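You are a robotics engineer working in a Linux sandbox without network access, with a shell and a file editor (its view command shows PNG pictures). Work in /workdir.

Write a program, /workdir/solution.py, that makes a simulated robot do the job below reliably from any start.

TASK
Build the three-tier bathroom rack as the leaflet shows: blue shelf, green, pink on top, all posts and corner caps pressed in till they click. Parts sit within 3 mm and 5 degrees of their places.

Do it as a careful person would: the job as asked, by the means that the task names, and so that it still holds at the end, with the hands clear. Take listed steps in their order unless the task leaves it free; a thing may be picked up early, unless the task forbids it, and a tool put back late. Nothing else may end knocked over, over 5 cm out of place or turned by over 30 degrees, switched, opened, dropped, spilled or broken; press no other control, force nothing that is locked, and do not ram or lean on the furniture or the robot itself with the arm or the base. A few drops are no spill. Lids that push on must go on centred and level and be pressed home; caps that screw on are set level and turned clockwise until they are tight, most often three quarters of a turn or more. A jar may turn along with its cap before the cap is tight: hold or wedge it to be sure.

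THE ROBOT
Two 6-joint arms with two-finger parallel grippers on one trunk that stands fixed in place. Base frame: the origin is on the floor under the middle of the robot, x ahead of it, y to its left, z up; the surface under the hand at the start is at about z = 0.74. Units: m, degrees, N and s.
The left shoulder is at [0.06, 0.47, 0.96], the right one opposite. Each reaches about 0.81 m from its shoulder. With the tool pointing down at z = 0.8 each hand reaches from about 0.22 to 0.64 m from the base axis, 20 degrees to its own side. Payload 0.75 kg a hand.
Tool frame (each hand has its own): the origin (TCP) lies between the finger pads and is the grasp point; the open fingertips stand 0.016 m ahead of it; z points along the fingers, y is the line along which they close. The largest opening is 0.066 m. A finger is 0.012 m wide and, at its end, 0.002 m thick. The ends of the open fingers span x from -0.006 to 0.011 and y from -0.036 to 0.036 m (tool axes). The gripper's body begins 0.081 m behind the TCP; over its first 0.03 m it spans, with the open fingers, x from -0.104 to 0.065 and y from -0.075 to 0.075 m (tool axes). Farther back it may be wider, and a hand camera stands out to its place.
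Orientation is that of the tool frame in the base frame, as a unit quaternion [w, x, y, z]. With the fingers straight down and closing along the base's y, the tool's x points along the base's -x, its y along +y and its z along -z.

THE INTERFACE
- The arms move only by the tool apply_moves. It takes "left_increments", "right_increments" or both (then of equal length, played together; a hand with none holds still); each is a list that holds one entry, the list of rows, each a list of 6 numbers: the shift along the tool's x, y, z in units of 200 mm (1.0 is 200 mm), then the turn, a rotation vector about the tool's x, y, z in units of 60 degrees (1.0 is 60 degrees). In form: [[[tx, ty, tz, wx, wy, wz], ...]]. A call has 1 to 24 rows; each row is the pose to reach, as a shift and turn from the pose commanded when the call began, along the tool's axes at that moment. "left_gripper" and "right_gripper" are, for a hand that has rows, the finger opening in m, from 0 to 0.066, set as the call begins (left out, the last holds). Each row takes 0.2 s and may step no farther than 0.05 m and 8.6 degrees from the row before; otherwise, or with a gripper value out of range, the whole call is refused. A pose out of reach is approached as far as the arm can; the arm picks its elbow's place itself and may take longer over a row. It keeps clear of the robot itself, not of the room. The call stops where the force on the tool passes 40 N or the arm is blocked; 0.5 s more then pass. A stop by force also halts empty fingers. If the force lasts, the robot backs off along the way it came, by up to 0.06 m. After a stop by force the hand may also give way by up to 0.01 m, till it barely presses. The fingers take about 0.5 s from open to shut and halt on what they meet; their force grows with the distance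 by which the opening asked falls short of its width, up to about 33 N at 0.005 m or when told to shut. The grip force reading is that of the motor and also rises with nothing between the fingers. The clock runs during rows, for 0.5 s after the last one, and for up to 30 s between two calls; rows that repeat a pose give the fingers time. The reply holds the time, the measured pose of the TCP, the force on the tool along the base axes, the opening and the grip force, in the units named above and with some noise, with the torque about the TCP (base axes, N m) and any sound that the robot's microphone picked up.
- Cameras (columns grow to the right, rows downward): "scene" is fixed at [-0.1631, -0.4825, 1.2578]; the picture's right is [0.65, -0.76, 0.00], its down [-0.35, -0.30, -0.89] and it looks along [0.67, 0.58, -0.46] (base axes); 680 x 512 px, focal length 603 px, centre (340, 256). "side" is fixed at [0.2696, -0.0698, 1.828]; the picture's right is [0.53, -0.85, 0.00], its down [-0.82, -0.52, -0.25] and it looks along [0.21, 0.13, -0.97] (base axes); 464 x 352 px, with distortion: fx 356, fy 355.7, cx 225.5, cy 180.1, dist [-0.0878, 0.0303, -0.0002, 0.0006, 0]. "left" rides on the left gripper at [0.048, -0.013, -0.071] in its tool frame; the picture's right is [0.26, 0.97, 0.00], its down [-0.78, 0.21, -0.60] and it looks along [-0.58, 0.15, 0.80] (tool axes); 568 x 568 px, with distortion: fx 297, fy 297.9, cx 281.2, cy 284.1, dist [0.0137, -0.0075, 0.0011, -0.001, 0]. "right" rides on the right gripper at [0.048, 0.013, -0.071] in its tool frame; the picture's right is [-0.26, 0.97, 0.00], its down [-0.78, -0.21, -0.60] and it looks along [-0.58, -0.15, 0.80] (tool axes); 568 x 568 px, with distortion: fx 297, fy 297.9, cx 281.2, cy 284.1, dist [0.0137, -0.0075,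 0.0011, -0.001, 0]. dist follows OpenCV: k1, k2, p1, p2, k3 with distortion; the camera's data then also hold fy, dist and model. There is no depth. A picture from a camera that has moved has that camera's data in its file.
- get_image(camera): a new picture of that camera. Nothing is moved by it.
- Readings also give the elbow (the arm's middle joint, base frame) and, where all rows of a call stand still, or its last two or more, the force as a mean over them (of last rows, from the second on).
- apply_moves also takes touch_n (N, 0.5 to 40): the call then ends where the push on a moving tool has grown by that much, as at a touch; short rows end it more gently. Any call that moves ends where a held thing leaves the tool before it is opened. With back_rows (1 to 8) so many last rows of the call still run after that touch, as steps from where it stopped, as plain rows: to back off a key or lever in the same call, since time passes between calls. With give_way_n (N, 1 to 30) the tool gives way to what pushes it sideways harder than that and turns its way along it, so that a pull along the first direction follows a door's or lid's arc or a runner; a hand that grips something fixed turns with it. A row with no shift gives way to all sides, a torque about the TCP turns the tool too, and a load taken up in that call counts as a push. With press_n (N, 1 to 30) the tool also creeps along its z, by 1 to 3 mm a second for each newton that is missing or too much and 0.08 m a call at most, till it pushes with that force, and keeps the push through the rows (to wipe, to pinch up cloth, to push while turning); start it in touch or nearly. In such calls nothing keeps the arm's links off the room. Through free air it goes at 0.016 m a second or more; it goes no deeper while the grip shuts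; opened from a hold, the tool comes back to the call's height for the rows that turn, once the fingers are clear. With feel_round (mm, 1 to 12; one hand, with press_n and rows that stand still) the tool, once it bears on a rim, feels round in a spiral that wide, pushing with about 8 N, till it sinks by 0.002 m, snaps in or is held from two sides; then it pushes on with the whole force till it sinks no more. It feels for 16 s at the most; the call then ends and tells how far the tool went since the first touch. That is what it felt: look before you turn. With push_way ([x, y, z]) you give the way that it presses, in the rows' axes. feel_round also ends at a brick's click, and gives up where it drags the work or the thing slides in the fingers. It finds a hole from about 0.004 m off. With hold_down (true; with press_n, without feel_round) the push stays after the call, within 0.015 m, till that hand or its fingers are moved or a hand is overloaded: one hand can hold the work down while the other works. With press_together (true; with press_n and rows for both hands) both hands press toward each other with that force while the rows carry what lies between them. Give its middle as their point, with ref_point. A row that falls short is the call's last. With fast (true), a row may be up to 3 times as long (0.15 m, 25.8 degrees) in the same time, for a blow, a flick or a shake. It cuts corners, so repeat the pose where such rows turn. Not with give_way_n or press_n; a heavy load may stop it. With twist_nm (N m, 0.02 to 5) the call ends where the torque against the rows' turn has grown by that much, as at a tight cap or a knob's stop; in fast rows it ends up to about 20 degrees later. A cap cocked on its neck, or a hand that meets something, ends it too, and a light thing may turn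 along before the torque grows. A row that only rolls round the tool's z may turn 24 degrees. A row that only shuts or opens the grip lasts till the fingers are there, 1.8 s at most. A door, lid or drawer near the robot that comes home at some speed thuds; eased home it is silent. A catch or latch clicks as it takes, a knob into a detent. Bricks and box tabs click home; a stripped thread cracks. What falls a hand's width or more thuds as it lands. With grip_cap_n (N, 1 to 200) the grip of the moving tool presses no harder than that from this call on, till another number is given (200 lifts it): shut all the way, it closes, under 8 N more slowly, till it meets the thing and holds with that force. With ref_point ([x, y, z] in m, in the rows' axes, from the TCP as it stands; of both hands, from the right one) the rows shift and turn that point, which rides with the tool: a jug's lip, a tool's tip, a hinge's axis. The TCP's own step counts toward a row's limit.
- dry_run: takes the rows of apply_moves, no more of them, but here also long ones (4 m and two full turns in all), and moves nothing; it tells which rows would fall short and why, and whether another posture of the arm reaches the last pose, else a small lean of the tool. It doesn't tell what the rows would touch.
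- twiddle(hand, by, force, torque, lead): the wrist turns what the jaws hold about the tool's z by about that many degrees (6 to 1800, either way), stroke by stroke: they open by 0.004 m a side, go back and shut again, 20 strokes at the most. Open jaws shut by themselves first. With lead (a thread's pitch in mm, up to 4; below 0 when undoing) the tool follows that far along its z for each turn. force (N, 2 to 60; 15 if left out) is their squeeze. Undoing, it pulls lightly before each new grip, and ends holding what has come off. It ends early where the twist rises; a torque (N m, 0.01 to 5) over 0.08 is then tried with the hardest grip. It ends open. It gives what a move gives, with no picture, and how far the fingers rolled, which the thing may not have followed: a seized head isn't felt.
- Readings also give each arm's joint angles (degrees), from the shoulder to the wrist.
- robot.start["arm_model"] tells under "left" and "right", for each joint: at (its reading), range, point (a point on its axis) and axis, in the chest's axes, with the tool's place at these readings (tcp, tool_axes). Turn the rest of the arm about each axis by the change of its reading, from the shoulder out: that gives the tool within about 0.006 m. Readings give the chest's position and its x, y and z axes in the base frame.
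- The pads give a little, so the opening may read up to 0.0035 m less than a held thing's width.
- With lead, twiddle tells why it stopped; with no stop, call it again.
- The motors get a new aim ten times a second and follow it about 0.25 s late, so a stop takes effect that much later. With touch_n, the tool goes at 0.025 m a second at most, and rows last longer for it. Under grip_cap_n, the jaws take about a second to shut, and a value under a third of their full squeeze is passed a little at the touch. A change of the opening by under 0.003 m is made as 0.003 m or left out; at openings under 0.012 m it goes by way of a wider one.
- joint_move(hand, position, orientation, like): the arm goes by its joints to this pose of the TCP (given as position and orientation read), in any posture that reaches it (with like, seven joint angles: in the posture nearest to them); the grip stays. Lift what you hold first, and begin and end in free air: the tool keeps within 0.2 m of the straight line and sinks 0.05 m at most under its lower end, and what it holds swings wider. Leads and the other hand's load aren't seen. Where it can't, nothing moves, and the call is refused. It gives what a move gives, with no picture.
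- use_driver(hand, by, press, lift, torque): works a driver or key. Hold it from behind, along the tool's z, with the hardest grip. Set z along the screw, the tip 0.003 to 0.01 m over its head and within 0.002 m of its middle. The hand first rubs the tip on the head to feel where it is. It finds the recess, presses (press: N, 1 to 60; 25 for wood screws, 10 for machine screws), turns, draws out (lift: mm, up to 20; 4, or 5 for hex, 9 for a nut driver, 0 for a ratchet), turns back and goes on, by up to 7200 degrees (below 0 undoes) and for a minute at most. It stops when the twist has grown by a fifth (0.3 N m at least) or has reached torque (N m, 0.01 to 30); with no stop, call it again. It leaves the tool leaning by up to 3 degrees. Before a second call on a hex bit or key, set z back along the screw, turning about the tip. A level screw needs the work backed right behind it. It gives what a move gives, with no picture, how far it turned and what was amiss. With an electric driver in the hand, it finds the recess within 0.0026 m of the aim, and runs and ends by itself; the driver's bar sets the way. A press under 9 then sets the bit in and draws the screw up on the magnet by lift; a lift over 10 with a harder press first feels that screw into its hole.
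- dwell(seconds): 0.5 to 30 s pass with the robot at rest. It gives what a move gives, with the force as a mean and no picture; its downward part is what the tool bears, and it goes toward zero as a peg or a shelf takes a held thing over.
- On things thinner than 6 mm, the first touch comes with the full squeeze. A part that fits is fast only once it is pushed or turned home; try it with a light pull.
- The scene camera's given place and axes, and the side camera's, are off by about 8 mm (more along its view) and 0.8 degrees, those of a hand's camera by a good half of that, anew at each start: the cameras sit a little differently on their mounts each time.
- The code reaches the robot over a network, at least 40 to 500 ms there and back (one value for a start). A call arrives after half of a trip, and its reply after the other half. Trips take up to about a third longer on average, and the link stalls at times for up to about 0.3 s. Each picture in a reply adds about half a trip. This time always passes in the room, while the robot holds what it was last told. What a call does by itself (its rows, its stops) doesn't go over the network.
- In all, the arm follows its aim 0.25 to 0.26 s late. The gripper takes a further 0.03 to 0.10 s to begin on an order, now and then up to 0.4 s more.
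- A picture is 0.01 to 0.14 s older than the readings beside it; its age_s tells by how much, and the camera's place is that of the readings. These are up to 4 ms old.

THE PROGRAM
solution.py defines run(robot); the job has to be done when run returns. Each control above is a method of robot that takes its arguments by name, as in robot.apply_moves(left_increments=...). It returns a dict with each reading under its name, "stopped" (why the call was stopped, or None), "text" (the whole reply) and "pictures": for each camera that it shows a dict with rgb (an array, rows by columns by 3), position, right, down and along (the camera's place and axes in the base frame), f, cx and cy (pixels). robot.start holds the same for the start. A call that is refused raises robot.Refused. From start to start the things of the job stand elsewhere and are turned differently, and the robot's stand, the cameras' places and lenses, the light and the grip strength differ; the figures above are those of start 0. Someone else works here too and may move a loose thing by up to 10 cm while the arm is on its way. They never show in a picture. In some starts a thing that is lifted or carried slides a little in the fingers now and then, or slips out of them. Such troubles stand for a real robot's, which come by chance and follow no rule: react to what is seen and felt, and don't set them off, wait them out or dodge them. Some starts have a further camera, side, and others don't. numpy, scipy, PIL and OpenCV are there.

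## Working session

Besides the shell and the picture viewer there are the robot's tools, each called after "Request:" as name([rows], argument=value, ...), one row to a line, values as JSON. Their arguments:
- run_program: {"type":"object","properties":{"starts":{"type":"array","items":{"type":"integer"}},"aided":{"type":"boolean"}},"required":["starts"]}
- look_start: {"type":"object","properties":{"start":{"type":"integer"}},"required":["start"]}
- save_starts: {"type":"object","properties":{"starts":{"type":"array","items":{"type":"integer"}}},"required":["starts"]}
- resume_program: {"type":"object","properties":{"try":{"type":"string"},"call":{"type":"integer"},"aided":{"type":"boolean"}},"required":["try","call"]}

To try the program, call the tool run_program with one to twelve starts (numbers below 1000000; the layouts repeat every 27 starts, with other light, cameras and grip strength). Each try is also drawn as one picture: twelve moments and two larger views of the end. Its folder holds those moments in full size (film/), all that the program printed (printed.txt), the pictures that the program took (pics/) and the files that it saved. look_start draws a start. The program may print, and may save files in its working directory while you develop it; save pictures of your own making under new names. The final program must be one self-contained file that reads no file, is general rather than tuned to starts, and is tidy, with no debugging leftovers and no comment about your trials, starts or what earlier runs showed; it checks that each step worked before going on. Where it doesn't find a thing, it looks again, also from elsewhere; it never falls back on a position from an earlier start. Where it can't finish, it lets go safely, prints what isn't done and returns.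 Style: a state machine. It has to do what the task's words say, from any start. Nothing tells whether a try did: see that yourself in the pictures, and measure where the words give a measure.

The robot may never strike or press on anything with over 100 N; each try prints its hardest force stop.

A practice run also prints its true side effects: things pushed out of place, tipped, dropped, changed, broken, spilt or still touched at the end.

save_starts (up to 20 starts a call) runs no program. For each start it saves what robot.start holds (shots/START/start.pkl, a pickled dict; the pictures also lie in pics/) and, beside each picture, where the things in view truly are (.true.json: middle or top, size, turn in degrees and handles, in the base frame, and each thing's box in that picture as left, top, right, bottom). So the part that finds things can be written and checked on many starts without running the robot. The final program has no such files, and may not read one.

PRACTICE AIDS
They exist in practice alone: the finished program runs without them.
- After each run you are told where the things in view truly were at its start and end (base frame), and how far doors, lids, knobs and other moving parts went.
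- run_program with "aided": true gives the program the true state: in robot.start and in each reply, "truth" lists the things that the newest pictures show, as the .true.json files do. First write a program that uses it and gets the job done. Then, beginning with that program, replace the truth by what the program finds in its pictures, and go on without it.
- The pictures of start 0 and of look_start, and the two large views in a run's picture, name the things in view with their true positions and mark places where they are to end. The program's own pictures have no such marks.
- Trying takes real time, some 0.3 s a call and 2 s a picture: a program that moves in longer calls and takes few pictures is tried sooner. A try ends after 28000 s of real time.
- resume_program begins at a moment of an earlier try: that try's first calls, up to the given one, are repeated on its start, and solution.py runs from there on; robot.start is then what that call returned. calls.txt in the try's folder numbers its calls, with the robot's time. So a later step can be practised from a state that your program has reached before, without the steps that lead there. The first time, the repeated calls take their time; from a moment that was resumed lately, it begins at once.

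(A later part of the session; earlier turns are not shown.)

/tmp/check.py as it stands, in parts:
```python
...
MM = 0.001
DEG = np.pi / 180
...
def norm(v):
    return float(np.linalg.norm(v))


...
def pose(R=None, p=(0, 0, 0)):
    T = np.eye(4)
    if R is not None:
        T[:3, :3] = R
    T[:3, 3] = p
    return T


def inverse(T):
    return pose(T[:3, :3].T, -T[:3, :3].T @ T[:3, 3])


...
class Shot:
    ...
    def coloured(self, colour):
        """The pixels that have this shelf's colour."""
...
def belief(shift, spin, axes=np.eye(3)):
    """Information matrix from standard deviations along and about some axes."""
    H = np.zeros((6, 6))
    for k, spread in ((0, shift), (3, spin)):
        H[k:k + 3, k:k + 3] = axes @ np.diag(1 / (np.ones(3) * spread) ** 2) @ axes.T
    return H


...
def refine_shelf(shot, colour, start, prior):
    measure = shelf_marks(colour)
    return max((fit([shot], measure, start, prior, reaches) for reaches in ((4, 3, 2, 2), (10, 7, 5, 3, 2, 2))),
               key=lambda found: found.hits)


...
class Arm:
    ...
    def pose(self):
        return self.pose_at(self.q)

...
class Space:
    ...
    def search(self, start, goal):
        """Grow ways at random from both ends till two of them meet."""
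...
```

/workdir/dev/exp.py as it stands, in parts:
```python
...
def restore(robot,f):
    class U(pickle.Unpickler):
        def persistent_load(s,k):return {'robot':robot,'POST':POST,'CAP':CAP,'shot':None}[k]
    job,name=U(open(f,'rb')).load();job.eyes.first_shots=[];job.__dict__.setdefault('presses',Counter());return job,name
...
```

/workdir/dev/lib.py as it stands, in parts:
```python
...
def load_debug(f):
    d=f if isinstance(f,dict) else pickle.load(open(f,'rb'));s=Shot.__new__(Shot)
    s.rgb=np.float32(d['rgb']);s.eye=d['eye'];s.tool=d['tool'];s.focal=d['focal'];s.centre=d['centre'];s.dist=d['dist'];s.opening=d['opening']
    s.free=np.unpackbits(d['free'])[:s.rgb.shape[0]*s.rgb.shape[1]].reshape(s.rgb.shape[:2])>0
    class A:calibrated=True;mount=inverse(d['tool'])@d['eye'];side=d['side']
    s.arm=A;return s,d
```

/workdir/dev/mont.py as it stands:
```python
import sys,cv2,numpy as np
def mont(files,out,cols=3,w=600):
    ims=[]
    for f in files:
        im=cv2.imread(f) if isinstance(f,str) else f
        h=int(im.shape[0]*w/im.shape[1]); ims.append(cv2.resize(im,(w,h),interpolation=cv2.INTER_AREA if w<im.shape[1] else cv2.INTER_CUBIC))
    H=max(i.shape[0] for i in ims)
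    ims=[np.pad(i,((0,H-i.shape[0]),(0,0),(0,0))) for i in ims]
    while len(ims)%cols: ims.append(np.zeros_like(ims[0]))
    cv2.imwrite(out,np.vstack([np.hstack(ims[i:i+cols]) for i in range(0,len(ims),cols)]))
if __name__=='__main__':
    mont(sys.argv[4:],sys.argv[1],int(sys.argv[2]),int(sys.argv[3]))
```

```bash
cd /workdir/runs/054_start618; n=$(grep -n "rolled away" log.txt | cut -d: -f1); sed -n "$((n-14)),$((n+2))p" log.txt | cut -c1-210; echo ......; n=$(grep -n "does not find the posts" log.txt | cut -d: -f1); sed -n "$((n-52)),$((n+1))p" log.txt | grep -v "slid?" | cut -c1-200
```

```text
   strokes right 0 [0.64 0.03 0.75] []
   strokes left 1247 [0.64 0.03 0.75] [(np.float64(18.3), array([-0.1 , -0.08]))]
  [4 #120] pick l post share 0.83 hits 92 moved(tool) [-1.91  0.94 -3.23] [-0.15  0.53 -0.13] in tool [-33.89   5.82  96.75]
  shut on post 16.5 of 18.0
  slid? 1.0 0.74 [-0.02 -0.05 -0.05 -0.02  0.02  0.01]
  [5 #130] gauge l post share 0.74 hits 59 moved(tool) [0.46 0.24 0.8 ] [0.17 0.03 0.13] in tool [-28.74   0.24  45.6 ]
== decide #130 t 278 tiers 1 seated 0 clicked 0 loose 11
== sweep #130 t 278 tiers 1 seated 0 clicked 0 loose 11
   strokes left 1104 [0.64 0.03 0.75] [(np.float64(18.5), array([-0.1 , -0.08]))]
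  slid? 1.15 0.59 [ 3.01 -2.78 -0.7  -0.88 -0.72 -0.57]
  [6 #141] gauge l post share 0.59 hits 53 moved(tool) [-4.95  0.82  2.55] [ 0.27 -3.47  0.3 ] in tool [-33.68   1.06  48.15]
  shots 147 3
    lying cap [ 0.56 -0.06  0.75] 0.56 0.55 2
    lying cap [ 0.71 -0.19  0.75] 0.46 0.08 1
!! sweep: a cap has rolled away
== recover #147 t 323 tiers 1 seated 0 clicked 0 loose 10
== survey #148 t 324 tiers 1 seated 0 clicked 0 loose 10
......
   # 345 l t 722.0 rows 3 p [279.9  77.5 847.9] F [-1.5, 4.6, 9.2] w 0.0165 33.8  ['heard: snap']
    press 6.0 F [-1.5  4.6  9.2] tip [-0.03  0.11 -1.22] 1
    eased F [-1.3  3.7  0. ] tip [-0.1   0.09 -1.15] 1
== decide #348 t 726 tiers 1 seated 4 clicked 4 loose 8
== check_tier #348 t 726 tiers 1 seated 4 clicked 4 loose 8
== add_shelf #348 t 726 tiers 1 seated 4 clicked 4 loose 8
  [26 #351] shelf l green share 0.76 hits 311 moved(tool) [ 0.2  -0.06 -0.06] [-0.04 -0.06  0.  ] in tool [-2.85 68.38 46.36]
  shut on shelf 2.1 of 3.5
  [27 #356] held l green share 0.77 hits 129 moved(tool) [-0.12  1.17  0.16] [0.02 0.17 0.43] in tool [ 2.65 69.07 -8.67]
  [28 #360] tier l blue share 0.73 hits 217 moved(tool) [-0.14 -0.33 -0.24] [-0.24 -0.07 -0.21] in tool [  9.77 -21.73 131.34]
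  [29 #362] held l green share 0.70 hits 123 moved(tool) [-4.09 -0.26  2.45] [0.22 1.07 0.1 ] in tool [-1.44 68.82 -6.23]
  above [ 0.27 -0.26 17.85] [-0.15  0.06  0.09] [-8.   6.2 -1.7]
  feel_in 0.008 [ 2.12 -0.87 14.31] [-1.8  3.4 10.5]
  [30 #372] held l green share 0.69 hits 121 moved(tool) [-0.08  0.01 -0.15] [-0.39 -0.13 -0.03] in tool [-1.52 68.83 -6.38]
  [31 #375] tier l blue share 0.73 hits 225 moved(tool) [-0.05 -0.25 -0.36] [-0.39 -0.1   0.02] in tool [  2.99 -19.86 139.79]
  [32 #377] held l green share 0.67 hits 119 moved(tool) [-0.1   0.08  0.36] [ 0.18  0.16 -0.06] in tool [-1.62 68.91 -6.01]
  above [-0.76 -0.06 18.49] [ 0.11 -0.06 -0.15] [-8.8  7.2 -2.1]
  feel_in 0.008 [ 1.49 -1.22 13.8 ] [ 3.6 -3.6 14.6]
  [33 #388] held l green share 0.64 hits 113 moved(tool) [-0.12  0.05 -0.03] [-0.41  0.1  -0.01] in tool [-1.74 68.96 -6.04]
  [34 #391] tier l blue share 0.74 hits 225 moved(tool) [-0.14 -0.02 -0.37] [-0.25 -0.03  0.03] in tool [  2.6  -19.19 138.99]
  [35 #393] held l green share 0.70 hits 125 moved(tool) [ 0.11 -0.06 -0.05] [0.58 0.08 0.  ] in tool [-1.63 68.9  -6.09]
  above [-0.28  0.53 17.02] [ 0.14 -0.02  0.02] [-7.7  7.3 -1.5]
  feel_in 0.008 [ 1.02 -2.14 14.46] [ 3.5 -1.7 15. ]
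  [36 #404] held l green share 0.65 hits 115 moved(tool) [-0.08  0.06 -0.01] [-0.53 -0.17 -0.01] in tool [-1.71 68.96 -6.1 ]
  [37 #407] tier l blue share 0.74 hits 222 moved(tool) [ 0.3 -0.3 -0.2] [-0.33 -0.05 -0.02] in tool [  4.77 -18.3  141.  ]
  [38 #409] held l green share 0.70 hits 125 moved(tool) [ 0.16 -0.04  0.07] [ 0.37 -0.02  0.02] in tool [-1.54 68.92 -6.03]
  above [-0.16 -0.18 17.36] [-0.13  0.25  0.03] [ 0.4 -0.4 -5.9]
  feel_in 0.008 [ 1.04 -1.52 14.02] [ 4.2 -1.  16.6]
  [39 #415] held l green share 0.67 hits 118 moved(tool) [-0.05 -0.09 -0.3 ] [-0.22 -0.01  0.06] in tool [-1.59 68.82 -6.33]
  [40 #418] tier l blue share 0.74 hits 226 moved(tool) [-0.06 -0.01 -0.49] [-0.32 -0.08  0.01] in tool [  1.57 -19.07 139.66]
  [41 #420] held l green share 0.70 hits 124 moved(tool) [0.   0.07 0.25] [ 0.29  0.1  -0.07] in tool [-1.59 68.89 -6.08]
  above [-0.53  0.63 19.62] [0.19 0.03 0.03] [ 1.5 -1.4  1.3]
  feel_in 0.008 [ 1.67 -0.08 14.  ] [ 3.9 -3.3 17.7]
  [42 #431] held l green share 0.70 hits 123 moved(tool) [-0.05 -0.04 -0.24] [-0.32  0.02  0.04] in tool [-1.64 68.85 -6.33]
  [43 #434] tier l blue share 0.73 hits 224 moved(tool) [ 0.01  0.2  -0.26] [-0.38 -0.07 -0.  ] in tool [  4.14 -19.56 141.51]
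  [44 #436] held l green share 0.71 hits 127 moved(tool) [0.04 0.06 0.26] [0.35 0.05 0.01] in tool [-1.6  68.91 -6.07]
  above [-0.41 -0.32 17.3 ] [ 0.02  0.17 -0.07] [-0.6  0.9 -5.8]
  feel_in 0.008 [ 2.73 -1.27 13.95] [ 3.1 -2.  15.1]
  [45 #442] held l green share 0.68 hits 120 moved(tool) [ 0.04 -0.11 -0.42] [-0.22 -0.06  0.01] in tool [-1.56 68.8  -6.48]
!! add_shelf: the shelf does not find the posts
== recover #442 t 848 tiers 1 seated 4 clicked 4 loose 8
```

```bash
cd /workdir/runs/054_start618; n=$(grep -n "in the way of the right" log.txt | cut -d: -f1); sed -n "$((n-6)),$((n+1))p" log.txt | cut -c1-210; grep -E "^   # (66[0-9]|67[0-4]) " moves.txt | cut -c1-200; sed -n 110,218p ../../src/50_arm.py
```

```text
    press 6.0 F [ 0.1  0.7 12.8] tip [-0.15 -0.17 -0.21] 0
   # 658 l t 1273.2 rows 3 p [279.9  73.2 944.2] F [1.7, -5.3, 20.8] w 0.0165 32.6  ['heard: snap']
    press 12.0 F [ 1.7 -5.3 20.8] tip [-0.42 -0.12 -0.98] 1
    eased F [-0.5 -1.1  1.7] tip [-0.66  0.02 -0.81] 1
== decide #661 t 1278 tiers 2 seated 8 clicked 8 loose 4
  [72 #664] pick r cap share 0.68 hits 70 moved(tool) [-1.76 -2.87  1.89] [-0.41  0.46 -0.78] in tool [-5.28 -2.56 70.85]
!! decide: something is in the way of the right hand
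== recover #672 t 1299 tiers 2 seated 8 clicked 8 loose 4
   # 660 l t 1276.0 rows 3 p [279.8  73.8 943. ] F [1.9, -5.0, 2.1] w 0.0285 0.1 {'left_gripper': 0.0285} 
   # 661 l t 1278.0 rows 7 p [279.6  75.9 986.8] F [0.6, -0.2, -5.5] w 0.0285 0.1  
   # 662 r t 1284.4 rows 21 p [370.8  -9.7 861.3] F [-0.8, -2.7, -4.0] w 0.0315 0.0 {'right_gripper': 0.030333333333333334} 
   # 663 r t 1289.2 rows 21 p [526.1 -61.2 812.6] F [3.1, 2.8, 3.3] w 0.0315 0.0  
   # 665 r t 1291.7 rows 6 p [547.9 -56.  766.4] F [-14.4, -12.8, 2.7] w 0.0315 0.0  
   # 666 r t 1292.7 rows 2 p [552.  -54.9 766.5] F [-12.0, -10.5, 2.3] w 0.0315 0.0  
   # 667 r t 1293.8 rows 2 p [550.3 -55.2 762. ] F [1.4, 1.6, 2.1] w 0.0315 0.2  
   # 668 r t 1294.8 rows 2 p [551.7 -53.1 766.6] F [-1.8, -2.7, -3.7] w 0.0315 0.1  
   # 669 r t 1295.8 rows 2 p [550.2 -55.5 762.2] F [-5.0, -6.0, 2.2] w 0.0315 0.0  
   # 670 r t 1296.8 rows 2 p [552.7 -53.1 766.9] F [-0.3, 0.8, -4.1] w 0.0315 0.0  
   # 671 r t 1297.8 rows 2 p [551.3 -55.4 761.6] F [4.2, 5.4, 4.7] w 0.0315 0.0  
   # 672 r t 1298.8 rows 2 p [553.5 -51.6 768.7] F [-4.8, -5.8, -1.8] w 0.0315 0.0  
   # 673 r t 1300.2 rows 3 p [553.6 -51.3 769.2] F [0.9, 0.7, -3.0] w 0.0435 0.1 {'right_gripper': 0.0435} 
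   # 674 r t 1302.2 rows 7 p [534.1 -55.5 807.8] F [13.4, 12.4, -5.5] w 0.0435 0.1  
            raise Trouble(f"the {self.side} arm was stopped: {reply['stopped'] or 'out of reach'}")

    def play(self, commands, opening=None):
        """Run through these joint commands."""
        steps, last = [], self.command
        for q in np.minimum(commands, self.chain.top):
            step = gap(self.chain.forward(q), self.chain.forward(last))
            count = int(max(norm(step[:3]) / 0.044, norm(step[3:]) / (7.8 * DEG))) + 1
            steps += [last + (q - last) * (k + 1) / count for k in range(count)]
            last = q
        for chunk in np.array_split(steps, -(-len(steps) // 24)):
            back = inverse(self.chain.forward(self.command))
            self.send([back @ self.chain.forward(q) for q in chunk], opening)
            self.command, opening = chunk[-1], None

    def follow(self, path, touching=False, opening=None):
        """Take the joints along a path, leading each by its dead band."""
        commands, command, last, ways = [], self.command, self.q, np.zeros(6)
        start = turned_at = self.q
        for q in path:
            moves = np.abs(q - last) > 0.03 * DEG
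            turned_at = np.where(moves & (np.sign(q - last) != ways), last, turned_at)
            ways = np.where(moves, np.sign(q - last), ways)
            last = np.where(moves, q, last)
            command = np.where(moves, q + ways * self.band, command)
            commands.append(command)
        self.play(commands + commands[-1:], opening)
        if not touching:
            self.learn(ways, (self.q - turned_at) * ways > 0.1 * DEG, norm(np.ptp([start, *path], axis=0)))

    def learn(self, ways, followed, travel):
        """Kalman update of each joint's command and dead band, from how far it trails."""
        self.doubt += np.diag([0.05 * DEG + 0.012 * travel, 0.005 * DEG + 0.0003 * travel]) ** 2
        surprise = self.command - self.q - ways * self.band
        surprise = np.where(followed, surprise, ways * np.maximum(ways * surprise + 0.05 * DEG, 0))
        seen = np.c_[np.abs(ways), ways]
        spread = np.einsum('jab,jb->ja', self.doubt, seen)
        gain = spread / ((spread * seen).sum(1) + (0.14 * DEG) ** 2)[:, None]
        self.command = self.command - gain[:, 0] * surprise
        self.band = np.clip(self.band + gain[:, 1] * surprise, 0.4 * self.BAND, 2.2 * self.BAND)
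        self.doubt -= gain[:, :, None] * spread[:, None, :] * followed[:, None, None]

    def swing(self, *goals, opening=None):
        """Go through free air by the joints, easing in and out."""
        path, last = [], self.q
        for q in goals:
            way = gap(self.pose_at(q), self.pose_at(last))
            count = int(max(norm(way[:3]) / 0.03, np.abs(q - last).max() / (6 * DEG), norm(way[3:]) / (6 * DEG))) + 2
            path += [last + (q - last) * (1 - np.cos(np.pi * (k + 1) / count)) / 2 for k in range(count)]
            last = q
        self.follow(path, opening=opening)

    def line_to(self, T, step):
        """Joint angles along a straight line from here, or None."""
        start = self.pose
        way = gap(T, start)
        count = int(max(norm(way[:3]) / step, norm(way[3:]) / (4 * DEG))) + 1
        path = [self.solve(nudged(start, way * np.sin(np.pi / 2 * (k + 1) / count)), 3 * DEG) for k in range(count)]
        if any(q is None for q in path) or np.abs(np.diff([self.q] + path, axis=0)).max() > 40 * DEG:
            return None
        return path

    def slide(self, T, step=0.012, touching=False):
        """Go straight to a pose."""
        path = self.line_to(T, step)
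        if path is None:
            raise Trouble(f'the {self.side} arm cannot go straight there')
        self.follow(path, touching)

    def settle(self, T, point=(0, 0, 0), within=(0.6 * MM, 0.6 * MM, 1.2 * MM), axes=None, twist=1.0 * DEG):
        """Trim till a point of the tool is where pose T puts it, within so much along these axes."""
        scale = belief(within, twist, T[:3, :3] if axes is None else axes)
        for attempt in range(7):
            here = self.pose
            error = np.r_[carry(T, point) - carry(here, point), gap(T, here)[3:]]
            misfit = np.sqrt(error @ scale @ error)
            if misfit < 1.1 + 0.08 * attempt or self.force[2] > self.BEARING:
                return
            J = self.chain.jacobian(self.bent(self.q), carry(here, point))
            effort = np.diag((self.band / self.band.min()) / DEG ** 2)
            change = np.linalg.solve(J.T @ scale @ J + effort, J.T @ scale @ error)
            self.follow([self.q + 0.85 * change])

    def press(self, point, force, travel):
        """Push a point of the tool straight down, harder and harder, till it clicks. Gives its lowest height.

        Each joint's command is moved by what its spring needs to bear the
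        force, so the tool neither leans nor shoves sideways.
        """
        clicks, tip, rest = self.clicks, carry(self.pose, point), self.command
        spring = -self.chain.jacobian(self.bent(self.q), tip)[2] / self.STIFFNESS
        push, lowest = 0.0, tip[2]
        with suppress(Trouble):     # the robot's force limit may end the push
            while push < 2 * force and self.force[2] < force and tip[2] - lowest < travel and self.clicks <= clicks:
                push += np.clip(force + 1 - self.force[2], 3, 6)
                self.play([rest + push * spring] * 3)
                lowest = min(lowest, carry(self.pose, point)[2])
                LOG_('    press', round(push, 1), 'F', self.force, 'tip', (carry(self.pose, point) - tip) / MM, self.clicks - clicks)
            # A little push is left on, so that the fingers don't pull the part up again.
            self.play([self.command + (self.q - self.command) * share for share in (0.3, 0.6, 0.82)])
            LOG_('    eased', 'F', self.force, 'tip', (carry(self.pose, point) - tip) / MM, self.clicks - clicks)
        return lowest

    def grip(self, opening):
        """Set the fingers, with the arm standing still."""
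        self.send([np.eye(4)] * 3, opening)
        return self.opening
```

```bash
cd /workdir/dev; grep -A1 -B1 -E "\[(27|29|30) #" ../runs/054_start618/log.txt | cut -c1-170; python mont.py /workdir/v/m.jpg 2 800 ../runs/054_start618/d0{27,29,28,72}_*.jpg
```

```text
  slid? 1.01 0.77 [-0.02 -0.01 -0.    0.01 -0.02 -0.  ]
  [27 #356] held l green share 0.77 hits 129 moved(tool) [-0.12  1.17  0.16] [0.02 0.17 0.43] in tool [ 2.65 69.07 -8.67]
  [28 #360] tier l blue share 0.73 hits 217 moved(tool) [-0.14 -0.33 -0.24] [-0.24 -0.07 -0.21] in tool [  9.77 -21.73 131.34]
  slid? 0.96 0.68 [-0.05  0.01 -0.1   0.03  0.09  0.03]
  [29 #362] held l green share 0.70 hits 123 moved(tool) [-4.09 -0.26  2.45] [0.22 1.07 0.1 ] in tool [-1.44 68.82 -6.23]
  above [ 0.27 -0.26 17.85] [-0.15  0.06  0.09] [-8.   6.2 -1.7]
--
  slid? 1.01 0.69 [ 0.    0.01  0.   -0.02  0.    0.  ]
  [30 #372] held l green share 0.69 hits 121 moved(tool) [-0.08  0.01 -0.15] [-0.39 -0.13 -0.03] in tool [-1.52 68.83 -6.38]
  [31 #375] tier l blue share 0.73 hits 225 moved(tool) [-0.05 -0.25 -0.36] [-0.39 -0.1   0.02] in tool [  2.99 -19.86 139.79]
```

View /workdir/v/m.jpg

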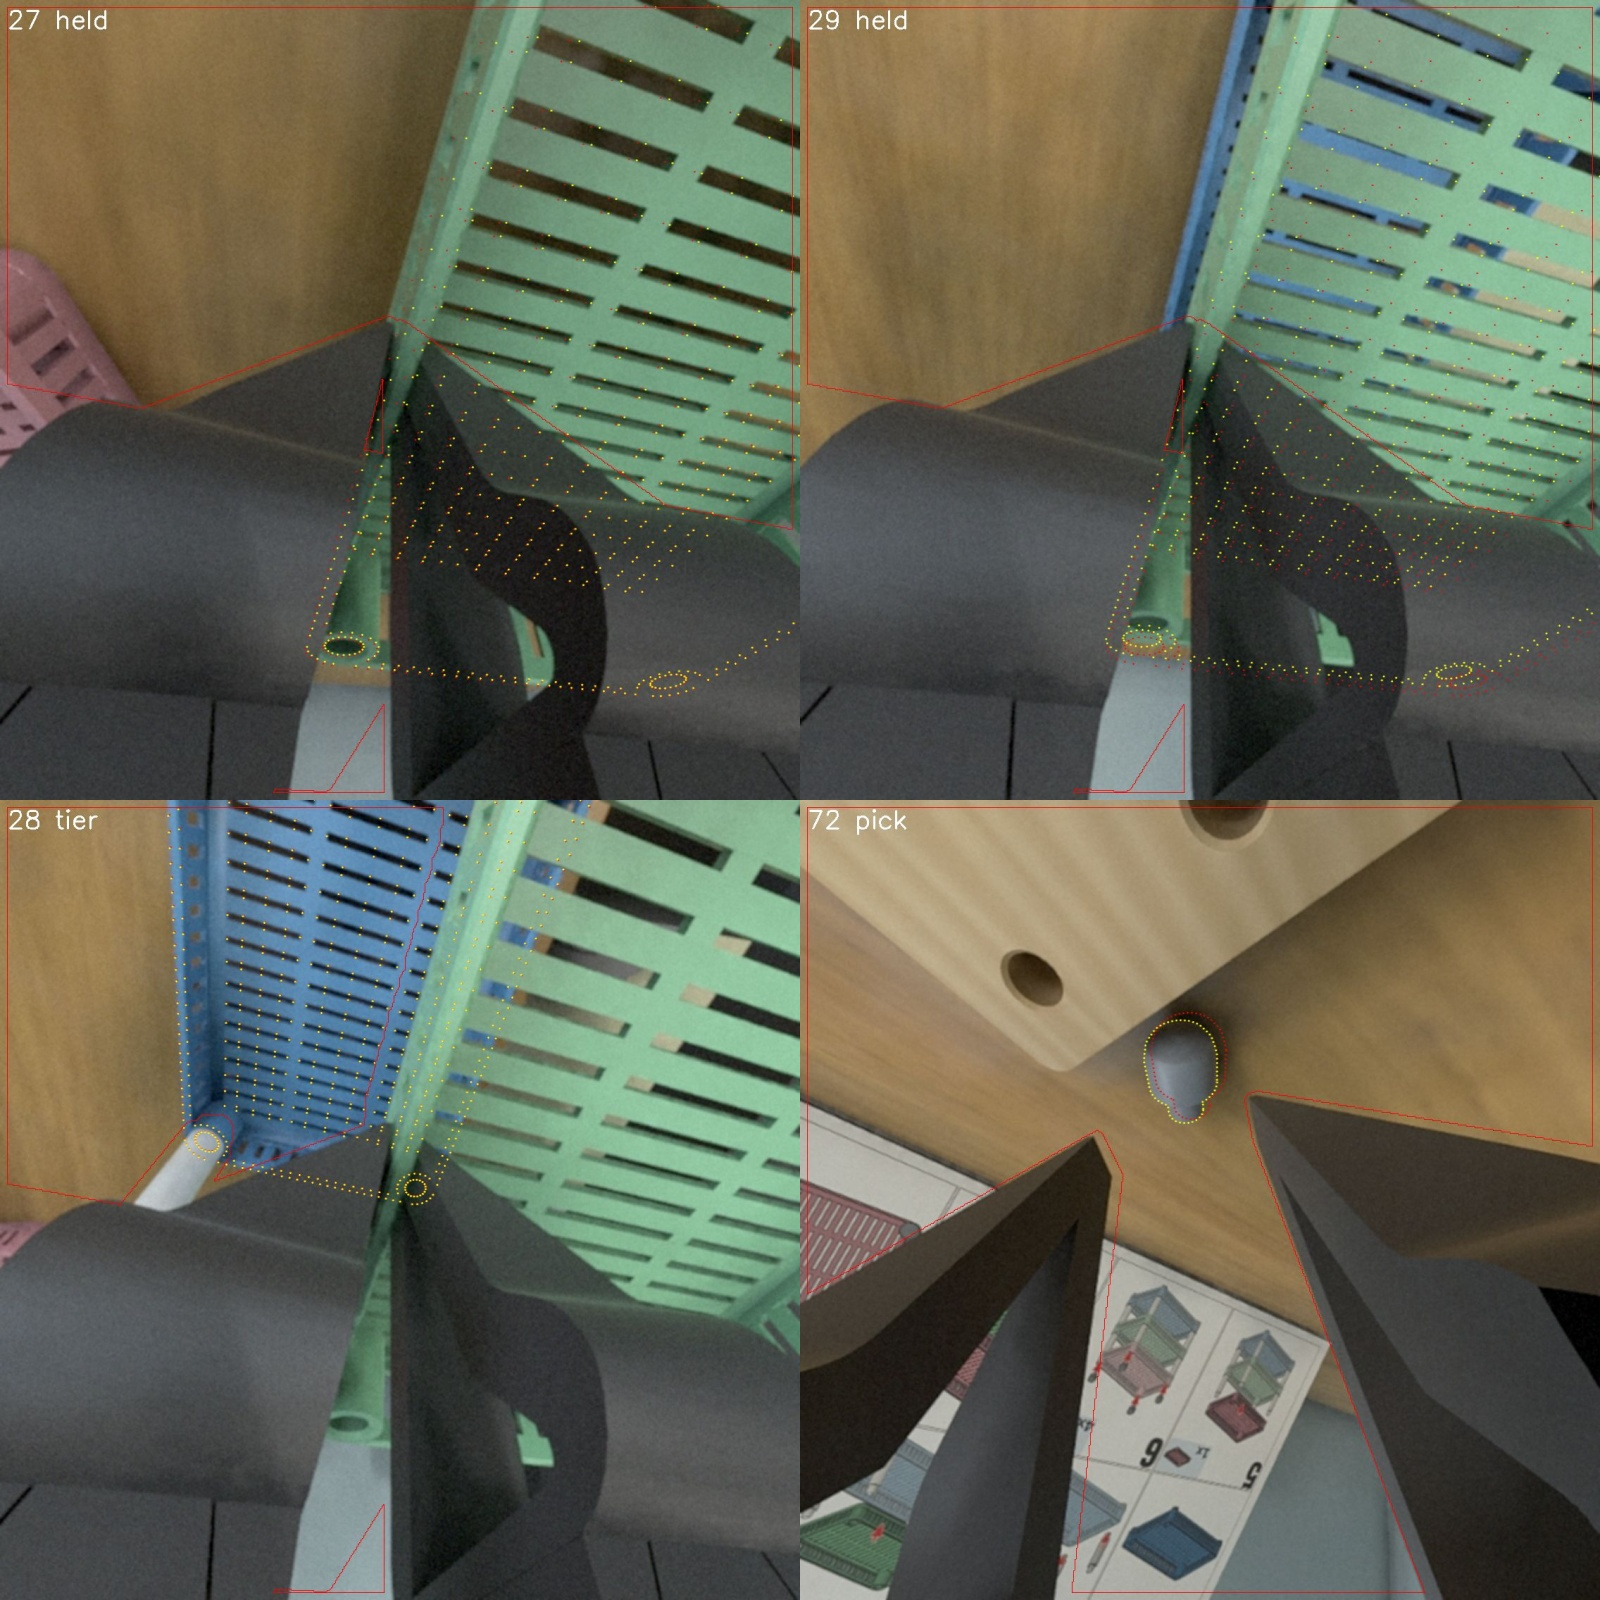

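```bash
cd /workdir/dev; cat > g_.py <<'E'
from exp import *
import re
from collections import Counter
C=Counter();bad=[]
for f in sorted(glob.glob('/workdir/runs/0[45]*/moves.txt')):
    run=[]
    for l in list(open(f))+['']:
        m=re.search(r'# (\d+) (\w) t \S+ rows (\d+) p \[([^\]]*)\]',l)
        if m and m[3]=='2' and 'gripper' not in l:run.append((int(m[1]),m[2],np.array(m[4].split(),float)))
        else:
            if run:C[run[0][1],len(run)]+=1
            if len(run)>=7:bad.append((f.split('/')[3],run[0][0],run[0][1],run[-1][2].round(),np.linalg.norm(np.diff([r[2] for r in run],axis=0),axis=1).round(1)))
            run=[]
print(sorted(C.items()))
for b in bad[:40]:print(*b)
for c in (661,672):
    job,_=restore(None,f'/workdir/runs/054_start618/ck_{c}.pkl');a=job.right
    print(a.q/DEG,'band',a.band/DEG,'sd',np.sqrt(a.doubt[:,1,1])/DEG,'cmd-q',(a.command-a.q)/DEG)
E
python g_.py
```

```text
[(('l', 1), 136), (('l', 2), 274), (('l', 3), 191), (('l', 4), 118), (('l', 5), 68), (('l', 6), 41), (('l', 7), 55), (('l', 8), 13), (('l', 9), 2), (('r', 1), 34), (('r', 2), 143), (('r', 3), 91), (('r', 4), 38), (('r', 5), 34), (('r', 6), 17), (('r', 7), 9), (('r', 8), 9)]
040_start259 195 r [ 627. -192.  763.] [3.4 4.  6.2 1.3 0.9 1.4 2.1]
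040_start259 282 l [ 355.   88. 1115.] [1.5 1.  3.4 2.2 4.7 6.6 3.5]
040_start259 341 l [333. 434. 860.] [1.1 3.7 2.  0.5 2.7 2. ]
040_start259 379 l [519. 436. 864.] [0.2 0.2 0.8 2.5 1.3 1.1]
040_start259 547 l [522. 442. 961.] [2.8 2.6 1.8 0.4 2.7 2.8]
040_start259 604 l [337. -68. 948.] [4.3 1.6 6.1 6.  2.1 2.4]
040_start262 163 l [471. 392. 859.] [1.1 3.5 3.4 1.8 2.  1.6]
040_start262 358 r [ 574. -162.  824.] [9.2 2.6 1.6 4.8 8.5 4.5 5. ]
040_start263 120 l [577. 100. 761.] [5.7 0.4 4.4 2.7 2.4 1.6]
040_start263 293 l [474. 178. 863.] [2.9 1.  2.4 0.7 2.6 2.4]
040_start263 481 l [474. 178. 962.] [1.6 3.4 1.1 2.3 0.5 2.5]
040_start266 118 r [ 363. -241.  823.] [1.9 2.2 1.3 1.  2.  2.1]
041_start254 184 l [340. 205. 862.] [3.2 2.5 0.7 2.6 2.6 1.6]
041_start254 286 l [501. 223. 893.] [1.4 0.9 2.5 4.2 0.6 2.7]
041_start254 484 l [ 375.   59. 1060.] [5.8 1.9 4.9 4.7 2.3 2.1]
041_start255 266 l [457. 195. 861.] [3.2 1.9 1.7 0.4 0.8 2.5]
041_start255 327 l [488. 288. 891.] [2.3 2.1 2.  2.  0.8 1.6]
041_start255 416 r [497.   8. 815.] [4.5 7.9 8.  1.7 1.8 2.8 4.1]
041_start268 219 l [476. 174. 860.] [3.4 2.9 1.2 2.6 1.9 1.4]
041_start268 478 l [346. 361. 963.] [2.9 0.8 3.4 3.2 2.1 1.5]
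041_start268 508 l [438. 332. 991.] [0.2 0.4 2.9 1.7 1.4 2.6]
041_start268 618 l [ 521.  290. 1020.] [2.3 1.  2.  2.  0.3 3. ]
041_start268 645 l [374. -99. 999.] [5.4 9.6 8.5 5.5 2.1 5.8 6.3]
041_start268 659 l [ 340.  362. 1014.] [1.2 2.4 2.4 1.8 1.8 3.4]
041_start269 253 l [521. 483. 862.] [3.  1.  1.2 2.3 2.  1.1]
041_start269 425 r [ 603. -138.  823.] [4.3 4.3 7.  7.  3.  1.7]
041_start269 513 l [ 529.  598. 1018.] [3.4 4.1 5.7 3.4 3.5 1.1]
041_start269 531 r [335. -11. 761.] [1.3 4.  2.7 0.5 0.5 1.5 2. ]
042_start255 424 r [500. -38. 823.] [1.7 2.  4.8 9.7 7.6 5.7 3.9]
042_start255 652 l [554.   8. 761.] [0.2 0.2 0.  0.5 0.2 0.  0.2]
049_start428 617 l [ 477.  168. 1017.] [3.7 4.6 3.6 1.7 0.8 2.2]
049_start505 151 l [533. 649. 859.] [2.3 2.9 2.4 2.8 3.1 1.2]
049_start505 297 l [442. 522. 890.] [0.5 1.  0.5 2.3 0.3 1.4 1.1]
049_start505 385 r [ 576. -107.  826.] [14.4 10.2  8.9 15.5  4.1  5.   4.4]
049_start505 488 l [444. 523. 990.] [1.3 2.5 0.5 0.4 1.  1. ]
049_start505 554 l [ 394. -109.  932.] [1.8 3.1 0.2 4.4 9.9 5.9 5.7 1.7]
049_start505 631 r [ 393.   67. 1002.] [ 9.3  3.   3.2  2.7 15.2 13.   3.8]
049_start511 166 l [ 435.    1. 1077.] [1.  1.2 6.  1.8 2.9 2.2]
049_start511 281 l [ 488.  -17. 1114.] [7.9 7.5 3.9 7.2 6.8 2.3 4.7]
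049_start511 485 l [ 468.  -46. 1129.] [ 3.9  5.4 11.5  4.8  0.8  2.2]
[ 32.11  52.03  80.89 142.33  97.75 -78.98] band [0.15 1.19 0.39 0.2  0.16 0.2 ] sd [0.1  0.08 0.07 0.08 0.07 0.09] cmd-q [-0.22  1.27  0.25 -0.22  0.11 -0.27]
[ 43.34  62.67  44.97 -12.41  53.28  -5.4 ] band [0.15 1.3  0.45 0.12 0.16 0.21] sd [0.07 0.1  0.06 0.05 0.06 0.09] cmd-q [ 0.14 -1.28  0.21 -0.11 -0.04  0.39]
```

```bash
cd /workdir/dev; cat ed.py; grep -n "calibrated" ../src/*.py; cat > g4_.py <<'E'
from lib import *
import lib,re
lib.LOG_=lambda *a:None
def widen(shot,colour,close,grow):
    o=copy(shot);m=shot.coloured(colour).astype(np.uint8)
    m=cv2.morphologyEx(m,cv2.MORPH_CLOSE,np.ones((close,close),np.uint8))
    o.free=shot.free|(cv2.dilate(m,np.ones((grow,grow),np.uint8))>0);return o
rows=[]
for f in sorted(glob.glob('/workdir/runs/05[014]*/d*_held.jpg')):
    p=f.replace('_held.jpg','.pkl')
    if not os.path.exists(p):continue
    s,d=load_debug(p);c=d['what'];T=d['found']
    along=abs((inverse(s.tool)@T)[0,0])>.7
    if not along:continue
    r=[]
    for v in (s,widen(s,c,11,5)):
        m=[]
        for k in(-1,0,1):
            g=refine_shelf(v,c,T@pose(None,k*9.585*MM*X),belief(4*MM,3*DEG));m.append(g.hits*g.share)
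        r.append(m[1]/max(m[0],m[2]))
    rows.append(r);print(f.split('/')[3],os.path.basename(p),c,(inverse(s.tool)@T)[:3,3]/MM,np.round(r,2)) if min(r)<1.02 or len(rows)%12==0 else None
print(len(rows),np.percentile(rows,[5,25,50,75],axis=0))
E
python g4_.py
```

```text
def sub(f, a, b):
    s=open('/workdir/src/'+f).read(); assert s.count(a)==1,(f,a,s.count(a))
    open('/workdir/src/'+f,'w').write(s.replace(a,b))
def between(f, a, b, new):
    s=open('/workdir/src/'+f).read(); i=s.index(a); j=s.index(b,i) if b else len(s)
    open('/workdir/src/'+f,'w').write(s[:i]+new+s[j:])
../src/30_vision.py:86:        margin = 4 if self.arm.calibrated else 20
../src/30_vision.py:338:    doubt = 1 if shot.arm.calibrated else 6
../src/50_arm.py:35:        self.calibrated = False
../src/60_space.py:132:        return 0.02 if self.arm.calibrated else 0.05
../src/80_eyes.py:74:                raise Trouble(f'the {arm.side} arm cannot be calibrated')
../src/80_eyes.py:75:            arm.calibrated = True
../src/90_job.py:185:        return self.survey if self.right.calibrated else self.calibrate
050_start501 d002.pkl blue [  4.06 -68.07  -8.13] [0.99 1.02]
050_start501 d003.pkl blue [  4.14 -68.1   -7.86] [1.  1.1]
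050_start501 d028.pkl green [ 2.53 69.13 -8.06] [0.99 1.08]
050_start501 d030.pkl green [ 2.4  68.96 -7.98] [0.96 1.04]
050_start501 d031.pkl green [ 2.03 68.95 -8.1 ] [0.96 1.03]
050_start501 d054.pkl pink [  3.65 -68.02  -8.66] [1.   1.04]
050_start501 d056.pkl pink [  3.68 -68.16  -8.16] [0.99 1.02]
050_start501 d057.pkl pink [  3.71 -68.15  -8.43] [0.96 1.05]
050_start511 d002.pkl green [  2.58 -68.57  -7.86] [1.03 0.99]
050_start511 d003.pkl green [  2.53 -68.6   -7.57] [1.   1.01]
050_start511 d005.pkl blue [ 2.58 68.77 -9.11] [1.   1.12]
050_start511 d006.pkl blue [ 2.58 68.76 -8.74] [1.   1.01]
050_start511 d029.pkl green [  3.43 -68.5   -8.31] [0.96 0.99]
050_start511 d031.pkl green [  3.41 -68.77  -8.  ] [1.   1.03]
050_start511 d032.pkl green [  3.45 -68.76  -8.13] [0.95 1.02]
050_start511 d055.pkl pink [  2.27 -68.57  -8.72] [1.01 1.01]
050_start511 d058.pkl pink [  2.27 -68.74  -8.71] [0.99 0.99]
050_start519 d002.pkl green [  4.01 -67.59  -8.83] [1.01 1.05]
050_start519 d003.pkl green [  4.04 -67.67  -8.64] [0.98 1.  ]
050_start519 d006.pkl blue [  3.22 -67.62  -8.28] [1.   1.05]
050_start519 d007.pkl blue [  3.28 -67.72  -7.95] [0.96 1.03]
050_start519 d032.pkl green [ 2.97 69.7  -7.57] [1.13 1.34]
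050_start530 d005.pkl blue [  3.32 -68.47  -9.49] [1. 1.]
050_start530 d006.pkl blue [  3.34 -68.51  -9.27] [0.98 1.  ]
050_start541 d002.pkl blue [  4.66 -68.54  -6.75] [1.   1.01]
050_start541 d003.pkl blue [  4.72 -68.61  -6.48] [0.99 0.98]
050_start541 d033.pkl green [ 4.36 68.37 -3.17] [0.99 1.46]
050_start541 d034.pkl green [ 4.29 68.26 -3.48] [0.99 1.52]
050_start541 d058.pkl pink [  3.05 -68.43  -7.35] [1.02 1.02]
050_start541 d060.pkl pink [  2.87 -68.58  -3.15] [1.03 0.96]
050_start541 d061.pkl pink [  2.91 -68.48  -2.81] [0.94 0.93]
050_start552 d026.pkl green [ 4.04 68.84 -7.68] [0.97 0.98]
050_start552 d028.pkl green [ 4.16 68.81 -7.46] [1.02 1.18]
050_start552 d029.pkl green [ 4.07 68.68 -7.79] [0.88 1.  ]
050_start552 d054.pkl pink [  2.55  68.84 -10.49] [1.02 1.02]
050_start552 d056.pkl pink [  2.57  69.05 -10.03] [0.94 1.01]
050_start552 d057.pkl pink [  2.67  69.06 -10.42] [0.95 1.03]
051_start567 d002.pkl blue [  1.68 -68.17  -8.96] [0.99 1.04]
051_start567 d003.pkl blue [  1.75 -68.28  -8.69] [1.   0.95]
051_start567 d055.pkl pink [  2.53 -68.25  -7.55] [1.01 1.01]
051_start567 d056.pkl pink [  2.31 -68.11  -7.88] [1.03 0.98]
051_start570 d002.pkl blue [ 1.85 68.37 -9.03] [0.97 1.08]
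051_start570 d003.pkl blue [ 1.96 68.4  -8.7 ] [0.98 1.16]
051_start570 d032.pkl green [ 4.11 68.5  -8.22] [0.98 1.08]
051_start570 d034.pkl green [ 4.06 68.22 -8.45] [0.98 1.14]
051_start570 d035.pkl green [ 4.15 68.15 -8.51] [0.95 1.2 ]
051_start570 d058.pkl pink [  2.85 -68.68  -6.78] [1.   1.02]
051_start570 d060.pkl pink [  2.95 -68.7   -6.35] [0.99 1.  ]
051_start570 d061.pkl pink [  2.78 -68.72  -6.68] [0.98 1.05]
051_start571 d002.pkl blue [  3.78 -67.93  -8.69] [1.   0.95]
051_start571 d003.pkl blue [  3.84 -67.99  -8.38] [1.   1.01]
051_start571 d023.pkl green [ 1.68 69.34 -8.42] [0.99 1.04]
051_start571 d025.pkl green [ 1.51 69.15 -8.36] [0.99 1.14]
051_start571 d026.pkl green [ 1.63 68.72 -9.23] [1.   1.16]
051_start571 d049.pkl pink [  2.7  -67.89  -8.45] [0.99 1.01]
051_start571 d051.pkl pink [  2.62 -67.95  -8.01] [1. 1.]
051_start571 d052.pkl pink [  2.67 -67.82  -8.24] [1.03 1.  ]
051_start572 d025.pkl green [  2.76 -68.02  -8.33] [0.94 0.97]
051_start572 d027.pkl green [  2.7  -68.22  -8.15] [1.03 0.99]
051_start572 d028.pkl green [  2.67 -68.25  -8.2 ] [0.99 0.98]
051_start572 d050.pkl pink [ 2.58 69.09 -7.9 ] [1.01 1.26]
051_start572 d052.pkl pink [ 2.65 69.   -7.82] [0.99 1.21]
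051_start572 d053.pkl pink [ 2.61 69.01 -7.83] [1.01 1.28]
051_start574 d026.pkl green [  3.48 -68.67  -9.42] [0.99 1.  ]
051_start574 d028.pkl green [  3.44 -68.89  -9.23] [1.   0.99]
051_start574 d029.pkl green [  3.56 -68.78  -9.22] [0.98 1.  ]
051_start574 d052.pkl pink [  2.17 -68.64  -8.95] [0.96 1.03]
051_start574 d054.pkl pink [  2.17 -68.74  -8.65] [1.02 1.01]
051_start574 d055.pkl pink [  2.16 -68.71  -8.77] [0.99 0.96]
051_start575 d002.pkl blue [  3.06 -69.08  -8.49] [1.03 0.97]
051_start575 d003.pkl blue [  3.27 -69.16  -8.28] [0.95 0.97]
051_start575 d025.pkl green [ 2.49 68.18 -8.  ] [0.96 1.11]
051_start575 d027.pkl green [ 2.39 67.77 -8.1 ] [0.97 1.27]
051_start575 d028.pkl green [ 2.19 67.82 -8.11] [0.95 1.3 ]
051_start575 d056.pkl pink [  1.77 -69.05  -7.32] [1.   0.96]
051_start575 d058.pkl pink [  1.88 -69.18  -6.93] [1.01 1.01]
051_start575 d059.pkl pink [  1.97 -69.12  -7.22] [1. 1.]
051_start577 d002.pkl blue [ 2.74 69.44 -8.16] [1.   1.04]
051_start577 d003.pkl blue [ 2.87 69.69 -7.79] [0.96 1.  ]
051_start577 d029.pkl green [ 2.19 69.39 -8.18] [1.02 1.08]
051_start577 d031.pkl green [ 2.27 69.47 -7.84] [0.98 1.12]
051_start577 d032.pkl green [ 2.23 69.45 -8.09] [0.98 1.05]
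051_start577 d059.pkl pink [ 3.59 69.29 -7.26] [1.   1.07]
051_start577 d061.pkl pink [ 3.78 69.33 -0.42] [1.01 1.03]
051_start577 d062.pkl pink [ 3.76 69.27 -0.61] [0.99 1.06]
051_start578 d002.pkl blue [  2.63 -68.01  -7.28] [0.97 1.04]
051_start578 d003.pkl blue [  2.65 -68.06  -7.  ] [0.99 1.05]
051_start578 d029.pkl green [ 3.69 69.03 -9.29] [1.17 1.3 ]
051_start578 d055.pkl pink [  1.98 -67.95  -8.52] [0.98 1.08]
051_start578 d057.pkl pink [  1.98 -67.99  -8.14] [1.02 1.03]
051_start578 d058.pkl pink [  1.81 -67.99  -8.21] [0.95 1.02]
054_start618 d002.pkl blue [  2.85 -68.13  -7.99] [1.   0.94]
054_start618 d003.pkl blue [  2.93 -68.15  -7.61] [0.99 1.  ]
054_start618 d027.pkl green [ 2.65 69.07 -8.67] [0.98 1.09]
054_start618 d029.pkl green [-1.44 68.82 -6.23] [0.94 0.9 ]
054_start618 d030.pkl green [-1.52 68.83 -6.38] [0.98 0.88]
054_start618 d032.pkl green [-1.62 68.91 -6.01] [1.05 0.89]
054_start618 d033.pkl green [-1.74 68.96 -6.04] [0.95 0.84]
054_start618 d035.pkl green [-1.63 68.9  -6.09] [1.   0.91]
054_start618 d036.pkl green [-1.71 68.96 -6.1 ] [0.98 0.93]
054_start618 d038.pkl green [-1.54 68.92 -6.03] [0.99 0.88]
054_start618 d039.pkl green [-1.59 68.82 -6.33] [0.98 0.96]
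054_start618 d041.pkl green [-1.59 68.89 -6.08] [0.97 0.89]
054_start618 d042.pkl green [-1.64 68.85 -6.33] [1.   0.93]
054_start618 d044.pkl green [-1.6  68.91 -6.07] [1.01 0.91]
054_start618 d045.pkl green [-1.56 68.8  -6.48] [1.   0.85]
054_start618 d046.pkl green [-1.46 68.97 -6.13] [0.97 0.86]
054_start618 d048.pkl green [ 3.33 68.99 -9.74] [0.99 1.18]
054_start618 d050.pkl green [ 3.18 69.1  -9.49] [0.98 1.12]
054_start618 d051.pkl green [  3.19  68.8  -10.26] [1.01 1.17]
054_start618 d075.pkl pink [ 2.22 69.05 -9.64] [0.99 1.19]
054_start618 d077.pkl pink [ 2.17 69.27 -9.1 ] [0.99 1.21]
054_start618 d078.pkl pink [ 2.28 69.3  -9.32] [1.01 1.33]
135 [[0.95 0.9 ]
 [0.98 1.  ]
 [1.   1.03]
 [1.02 1.17]]
```

```bash
cd /workdir/dev; grep -n -A42 "^class Load" ../src/*.py | cut -d- -f3- ; sed -n 1,19p ../src/00_header.py; sed -n 120,181p ../src/60_space.py
```

```text
../src/60_space.py:58:class Load:
    """What a hand holds."""
    what: object                # a pin's kind or a shelf's colour
    grasp: np.ndarray           # its pose in the tool
    rest: np.ndarray = None     # a pose in which it can be let go
    rough: bool = False         # held so that it can only be put down again

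    @property
    def in_line(self):
        """Whether a pin points along the fingers, peg first."""
        return self.grasp[2, 2] < -np.cos(8 * DEG)

    @property
    def box(self):
        if self.what in COLOURS:
            return np.array([[[*-SHELF_HALF, -SHELF_HEIGHT[self.what]], [*SHELF_HALF, 0]]])
        r = self.what.radius
        return np.array([[[-r, -r, -PEG], [r, r, self.what.top]]])

    @property
    def held_at(self):
        """How high up a pin the pads hold it."""
        return carry(inverse(self.grasp), (PAD, 0, FINGERTIP - 6 * MM))[2]

    @property
    def peg_is_free(self):
        """Whether this is a cap that is held by its head."""
        return self.what is CAP and bool(self.held_at > 0)

    def centre(self):
        """Shut fingers bring a pin's axis into the plane between them."""
        point, axis = carry(self.grasp, self.held_at * Z), self.grasp[:3, 2]
        squared = pose(turn_between(axis, axis * [1, 0, 1]), point * [1, 0, 1])
        self.grasp = squared @ shifted(self.grasp, -point)

    def cloud(self, T):
        return shelf_cloud(T) if self.what in COLOURS else pin_cloud(self.what, T)


def joint_distance(a, b):
    return np.abs(b - a) @ SWEEP


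"""Build the three-tier bathroom rack with two arms.

The hand cameras find the parts, and pictures of the shelves calibrate both
arms. The left hand does all the fitting, pointing straight down. The right
hand fetches the posts and caps and hands them over.
"""
import re
from collections import Counter
from contextlib import suppress
from copy import copy
from dataclasses import dataclass
from functools import cached_property
from itertools import product

import cv2
import numpy as np
from scipy.spatial.transform import Rotation


            gaps += [distances[:, :FINGER_BOXES].min(), distances[:, FINGER_BOXES:].min() - BODY_MARGIN]
        if self.load is not None:
            tips = np.vstack([tips, carry(T @ self.load.grasp, box_corners(self.load.box))])
            gaps.append((box_distances(carry(inverse(self.load.grasp), P), self.load.box)[:, 0] - radii).min(initial=1))
        fore = points[3] - points[2]
        offsets = self.cloud[:, :3] - points[2]
        offsets -= np.clip(offsets @ fore / (fore @ fore), 0, 1)[:, None] * fore
        gaps.append((np.linalg.norm(offsets, axis=1) - radii).min(initial=1) - 0.04)
        return min(*gaps, tips[:, 0].min() - ROBOT_FRONT, tips[:, 2].min() - TABLE + low_work)

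    @property
    def margin(self):
        return 0.02 if self.arm.calibrated else 0.05

    def passable(self, a, b):
        """Whether the joints may go straight from a to b; close to an end, the gap may be as small as there."""
        count = int(joint_distance(a, b) / 0.025) + 2
        first, last = (self.clearance(q) - 0.006 for q in (a, b))
        return all(self.clearance(a + (b - a) * k / count)
                   > min(first + k * 0.004, last + (count - k) * 0.004, self.margin) for k in range(1, count))

    def raised(self, q, lift):
        """The same tool axes, higher up, and drawn in if the reach needs it."""
        T = self.arm.pose_at(q)
        for inward in (0, 0.03, 0.06, 0.1, 0.15, 0.2):
            higher = self.arm.solve(shifted(T, lift * Z - inward * level(q[0])))
            if higher is not None and np.abs(higher - q).max() < 100 * DEG:
                return higher
        return q

    def route(self, goal):
        """Joint angles to pass on the way to a goal, or None."""
        start = self.arm.q
        for up, down in ((0, 0), (0.06, 0), (0, 0.06), (0.06, 0.06), (0.13, 0.06), (0.06, 0.13), (0.13, 0.13),
                         (0.24, 0.13), (0.13, 0.24), (0.24, 0.24)):
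            stops = [self.raised(q, lift) for q, lift in ((start, up), (goal, down)) if lift]
            if all(self.clearance(q) > self.margin for q in stops) and all(
                    self.passable(a, b) for a, b in zip([start] + stops, stops + [goal])):
                return stops + [goal]
        return self.search(start, goal)

    def search(self, start, goal):
        """Grow ways at random from both ends till two of them meet."""
        random, sides, chain = np.random.default_rng(0), ([[start]], [[goal]]), self.arm.chain
        for n in range(1500):
            own, other = sides[n % 2], sides[1 - n % 2]
            way = own[random.integers(len(own))]
            q = np.clip(way[-1] + random.normal(size=6) * random.uniform(0.03, 0.15) / SWEEP, chain.low, chain.high)
            if self.clearance(q) > self.margin and self.passable(way[-1], q):
                own.append(way + [q])
                rest = min(other, key=lambda rest: joint_distance(q, rest[-1]))
                if self.passable(q, rest[-1]):
                    return self.shortened((own[-1] + rest[::-1])[::1 - 2 * (n % 2)])[1:]
        return None

    def shortened(self, path):
        if len(path) < 3:
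            return path
        k = next(k for k in range(len(path) - 1, 0, -1) if k == 1 or self.passable(path[0], path[k]))
        return path[:1] + self.shortened(path[k:])
```

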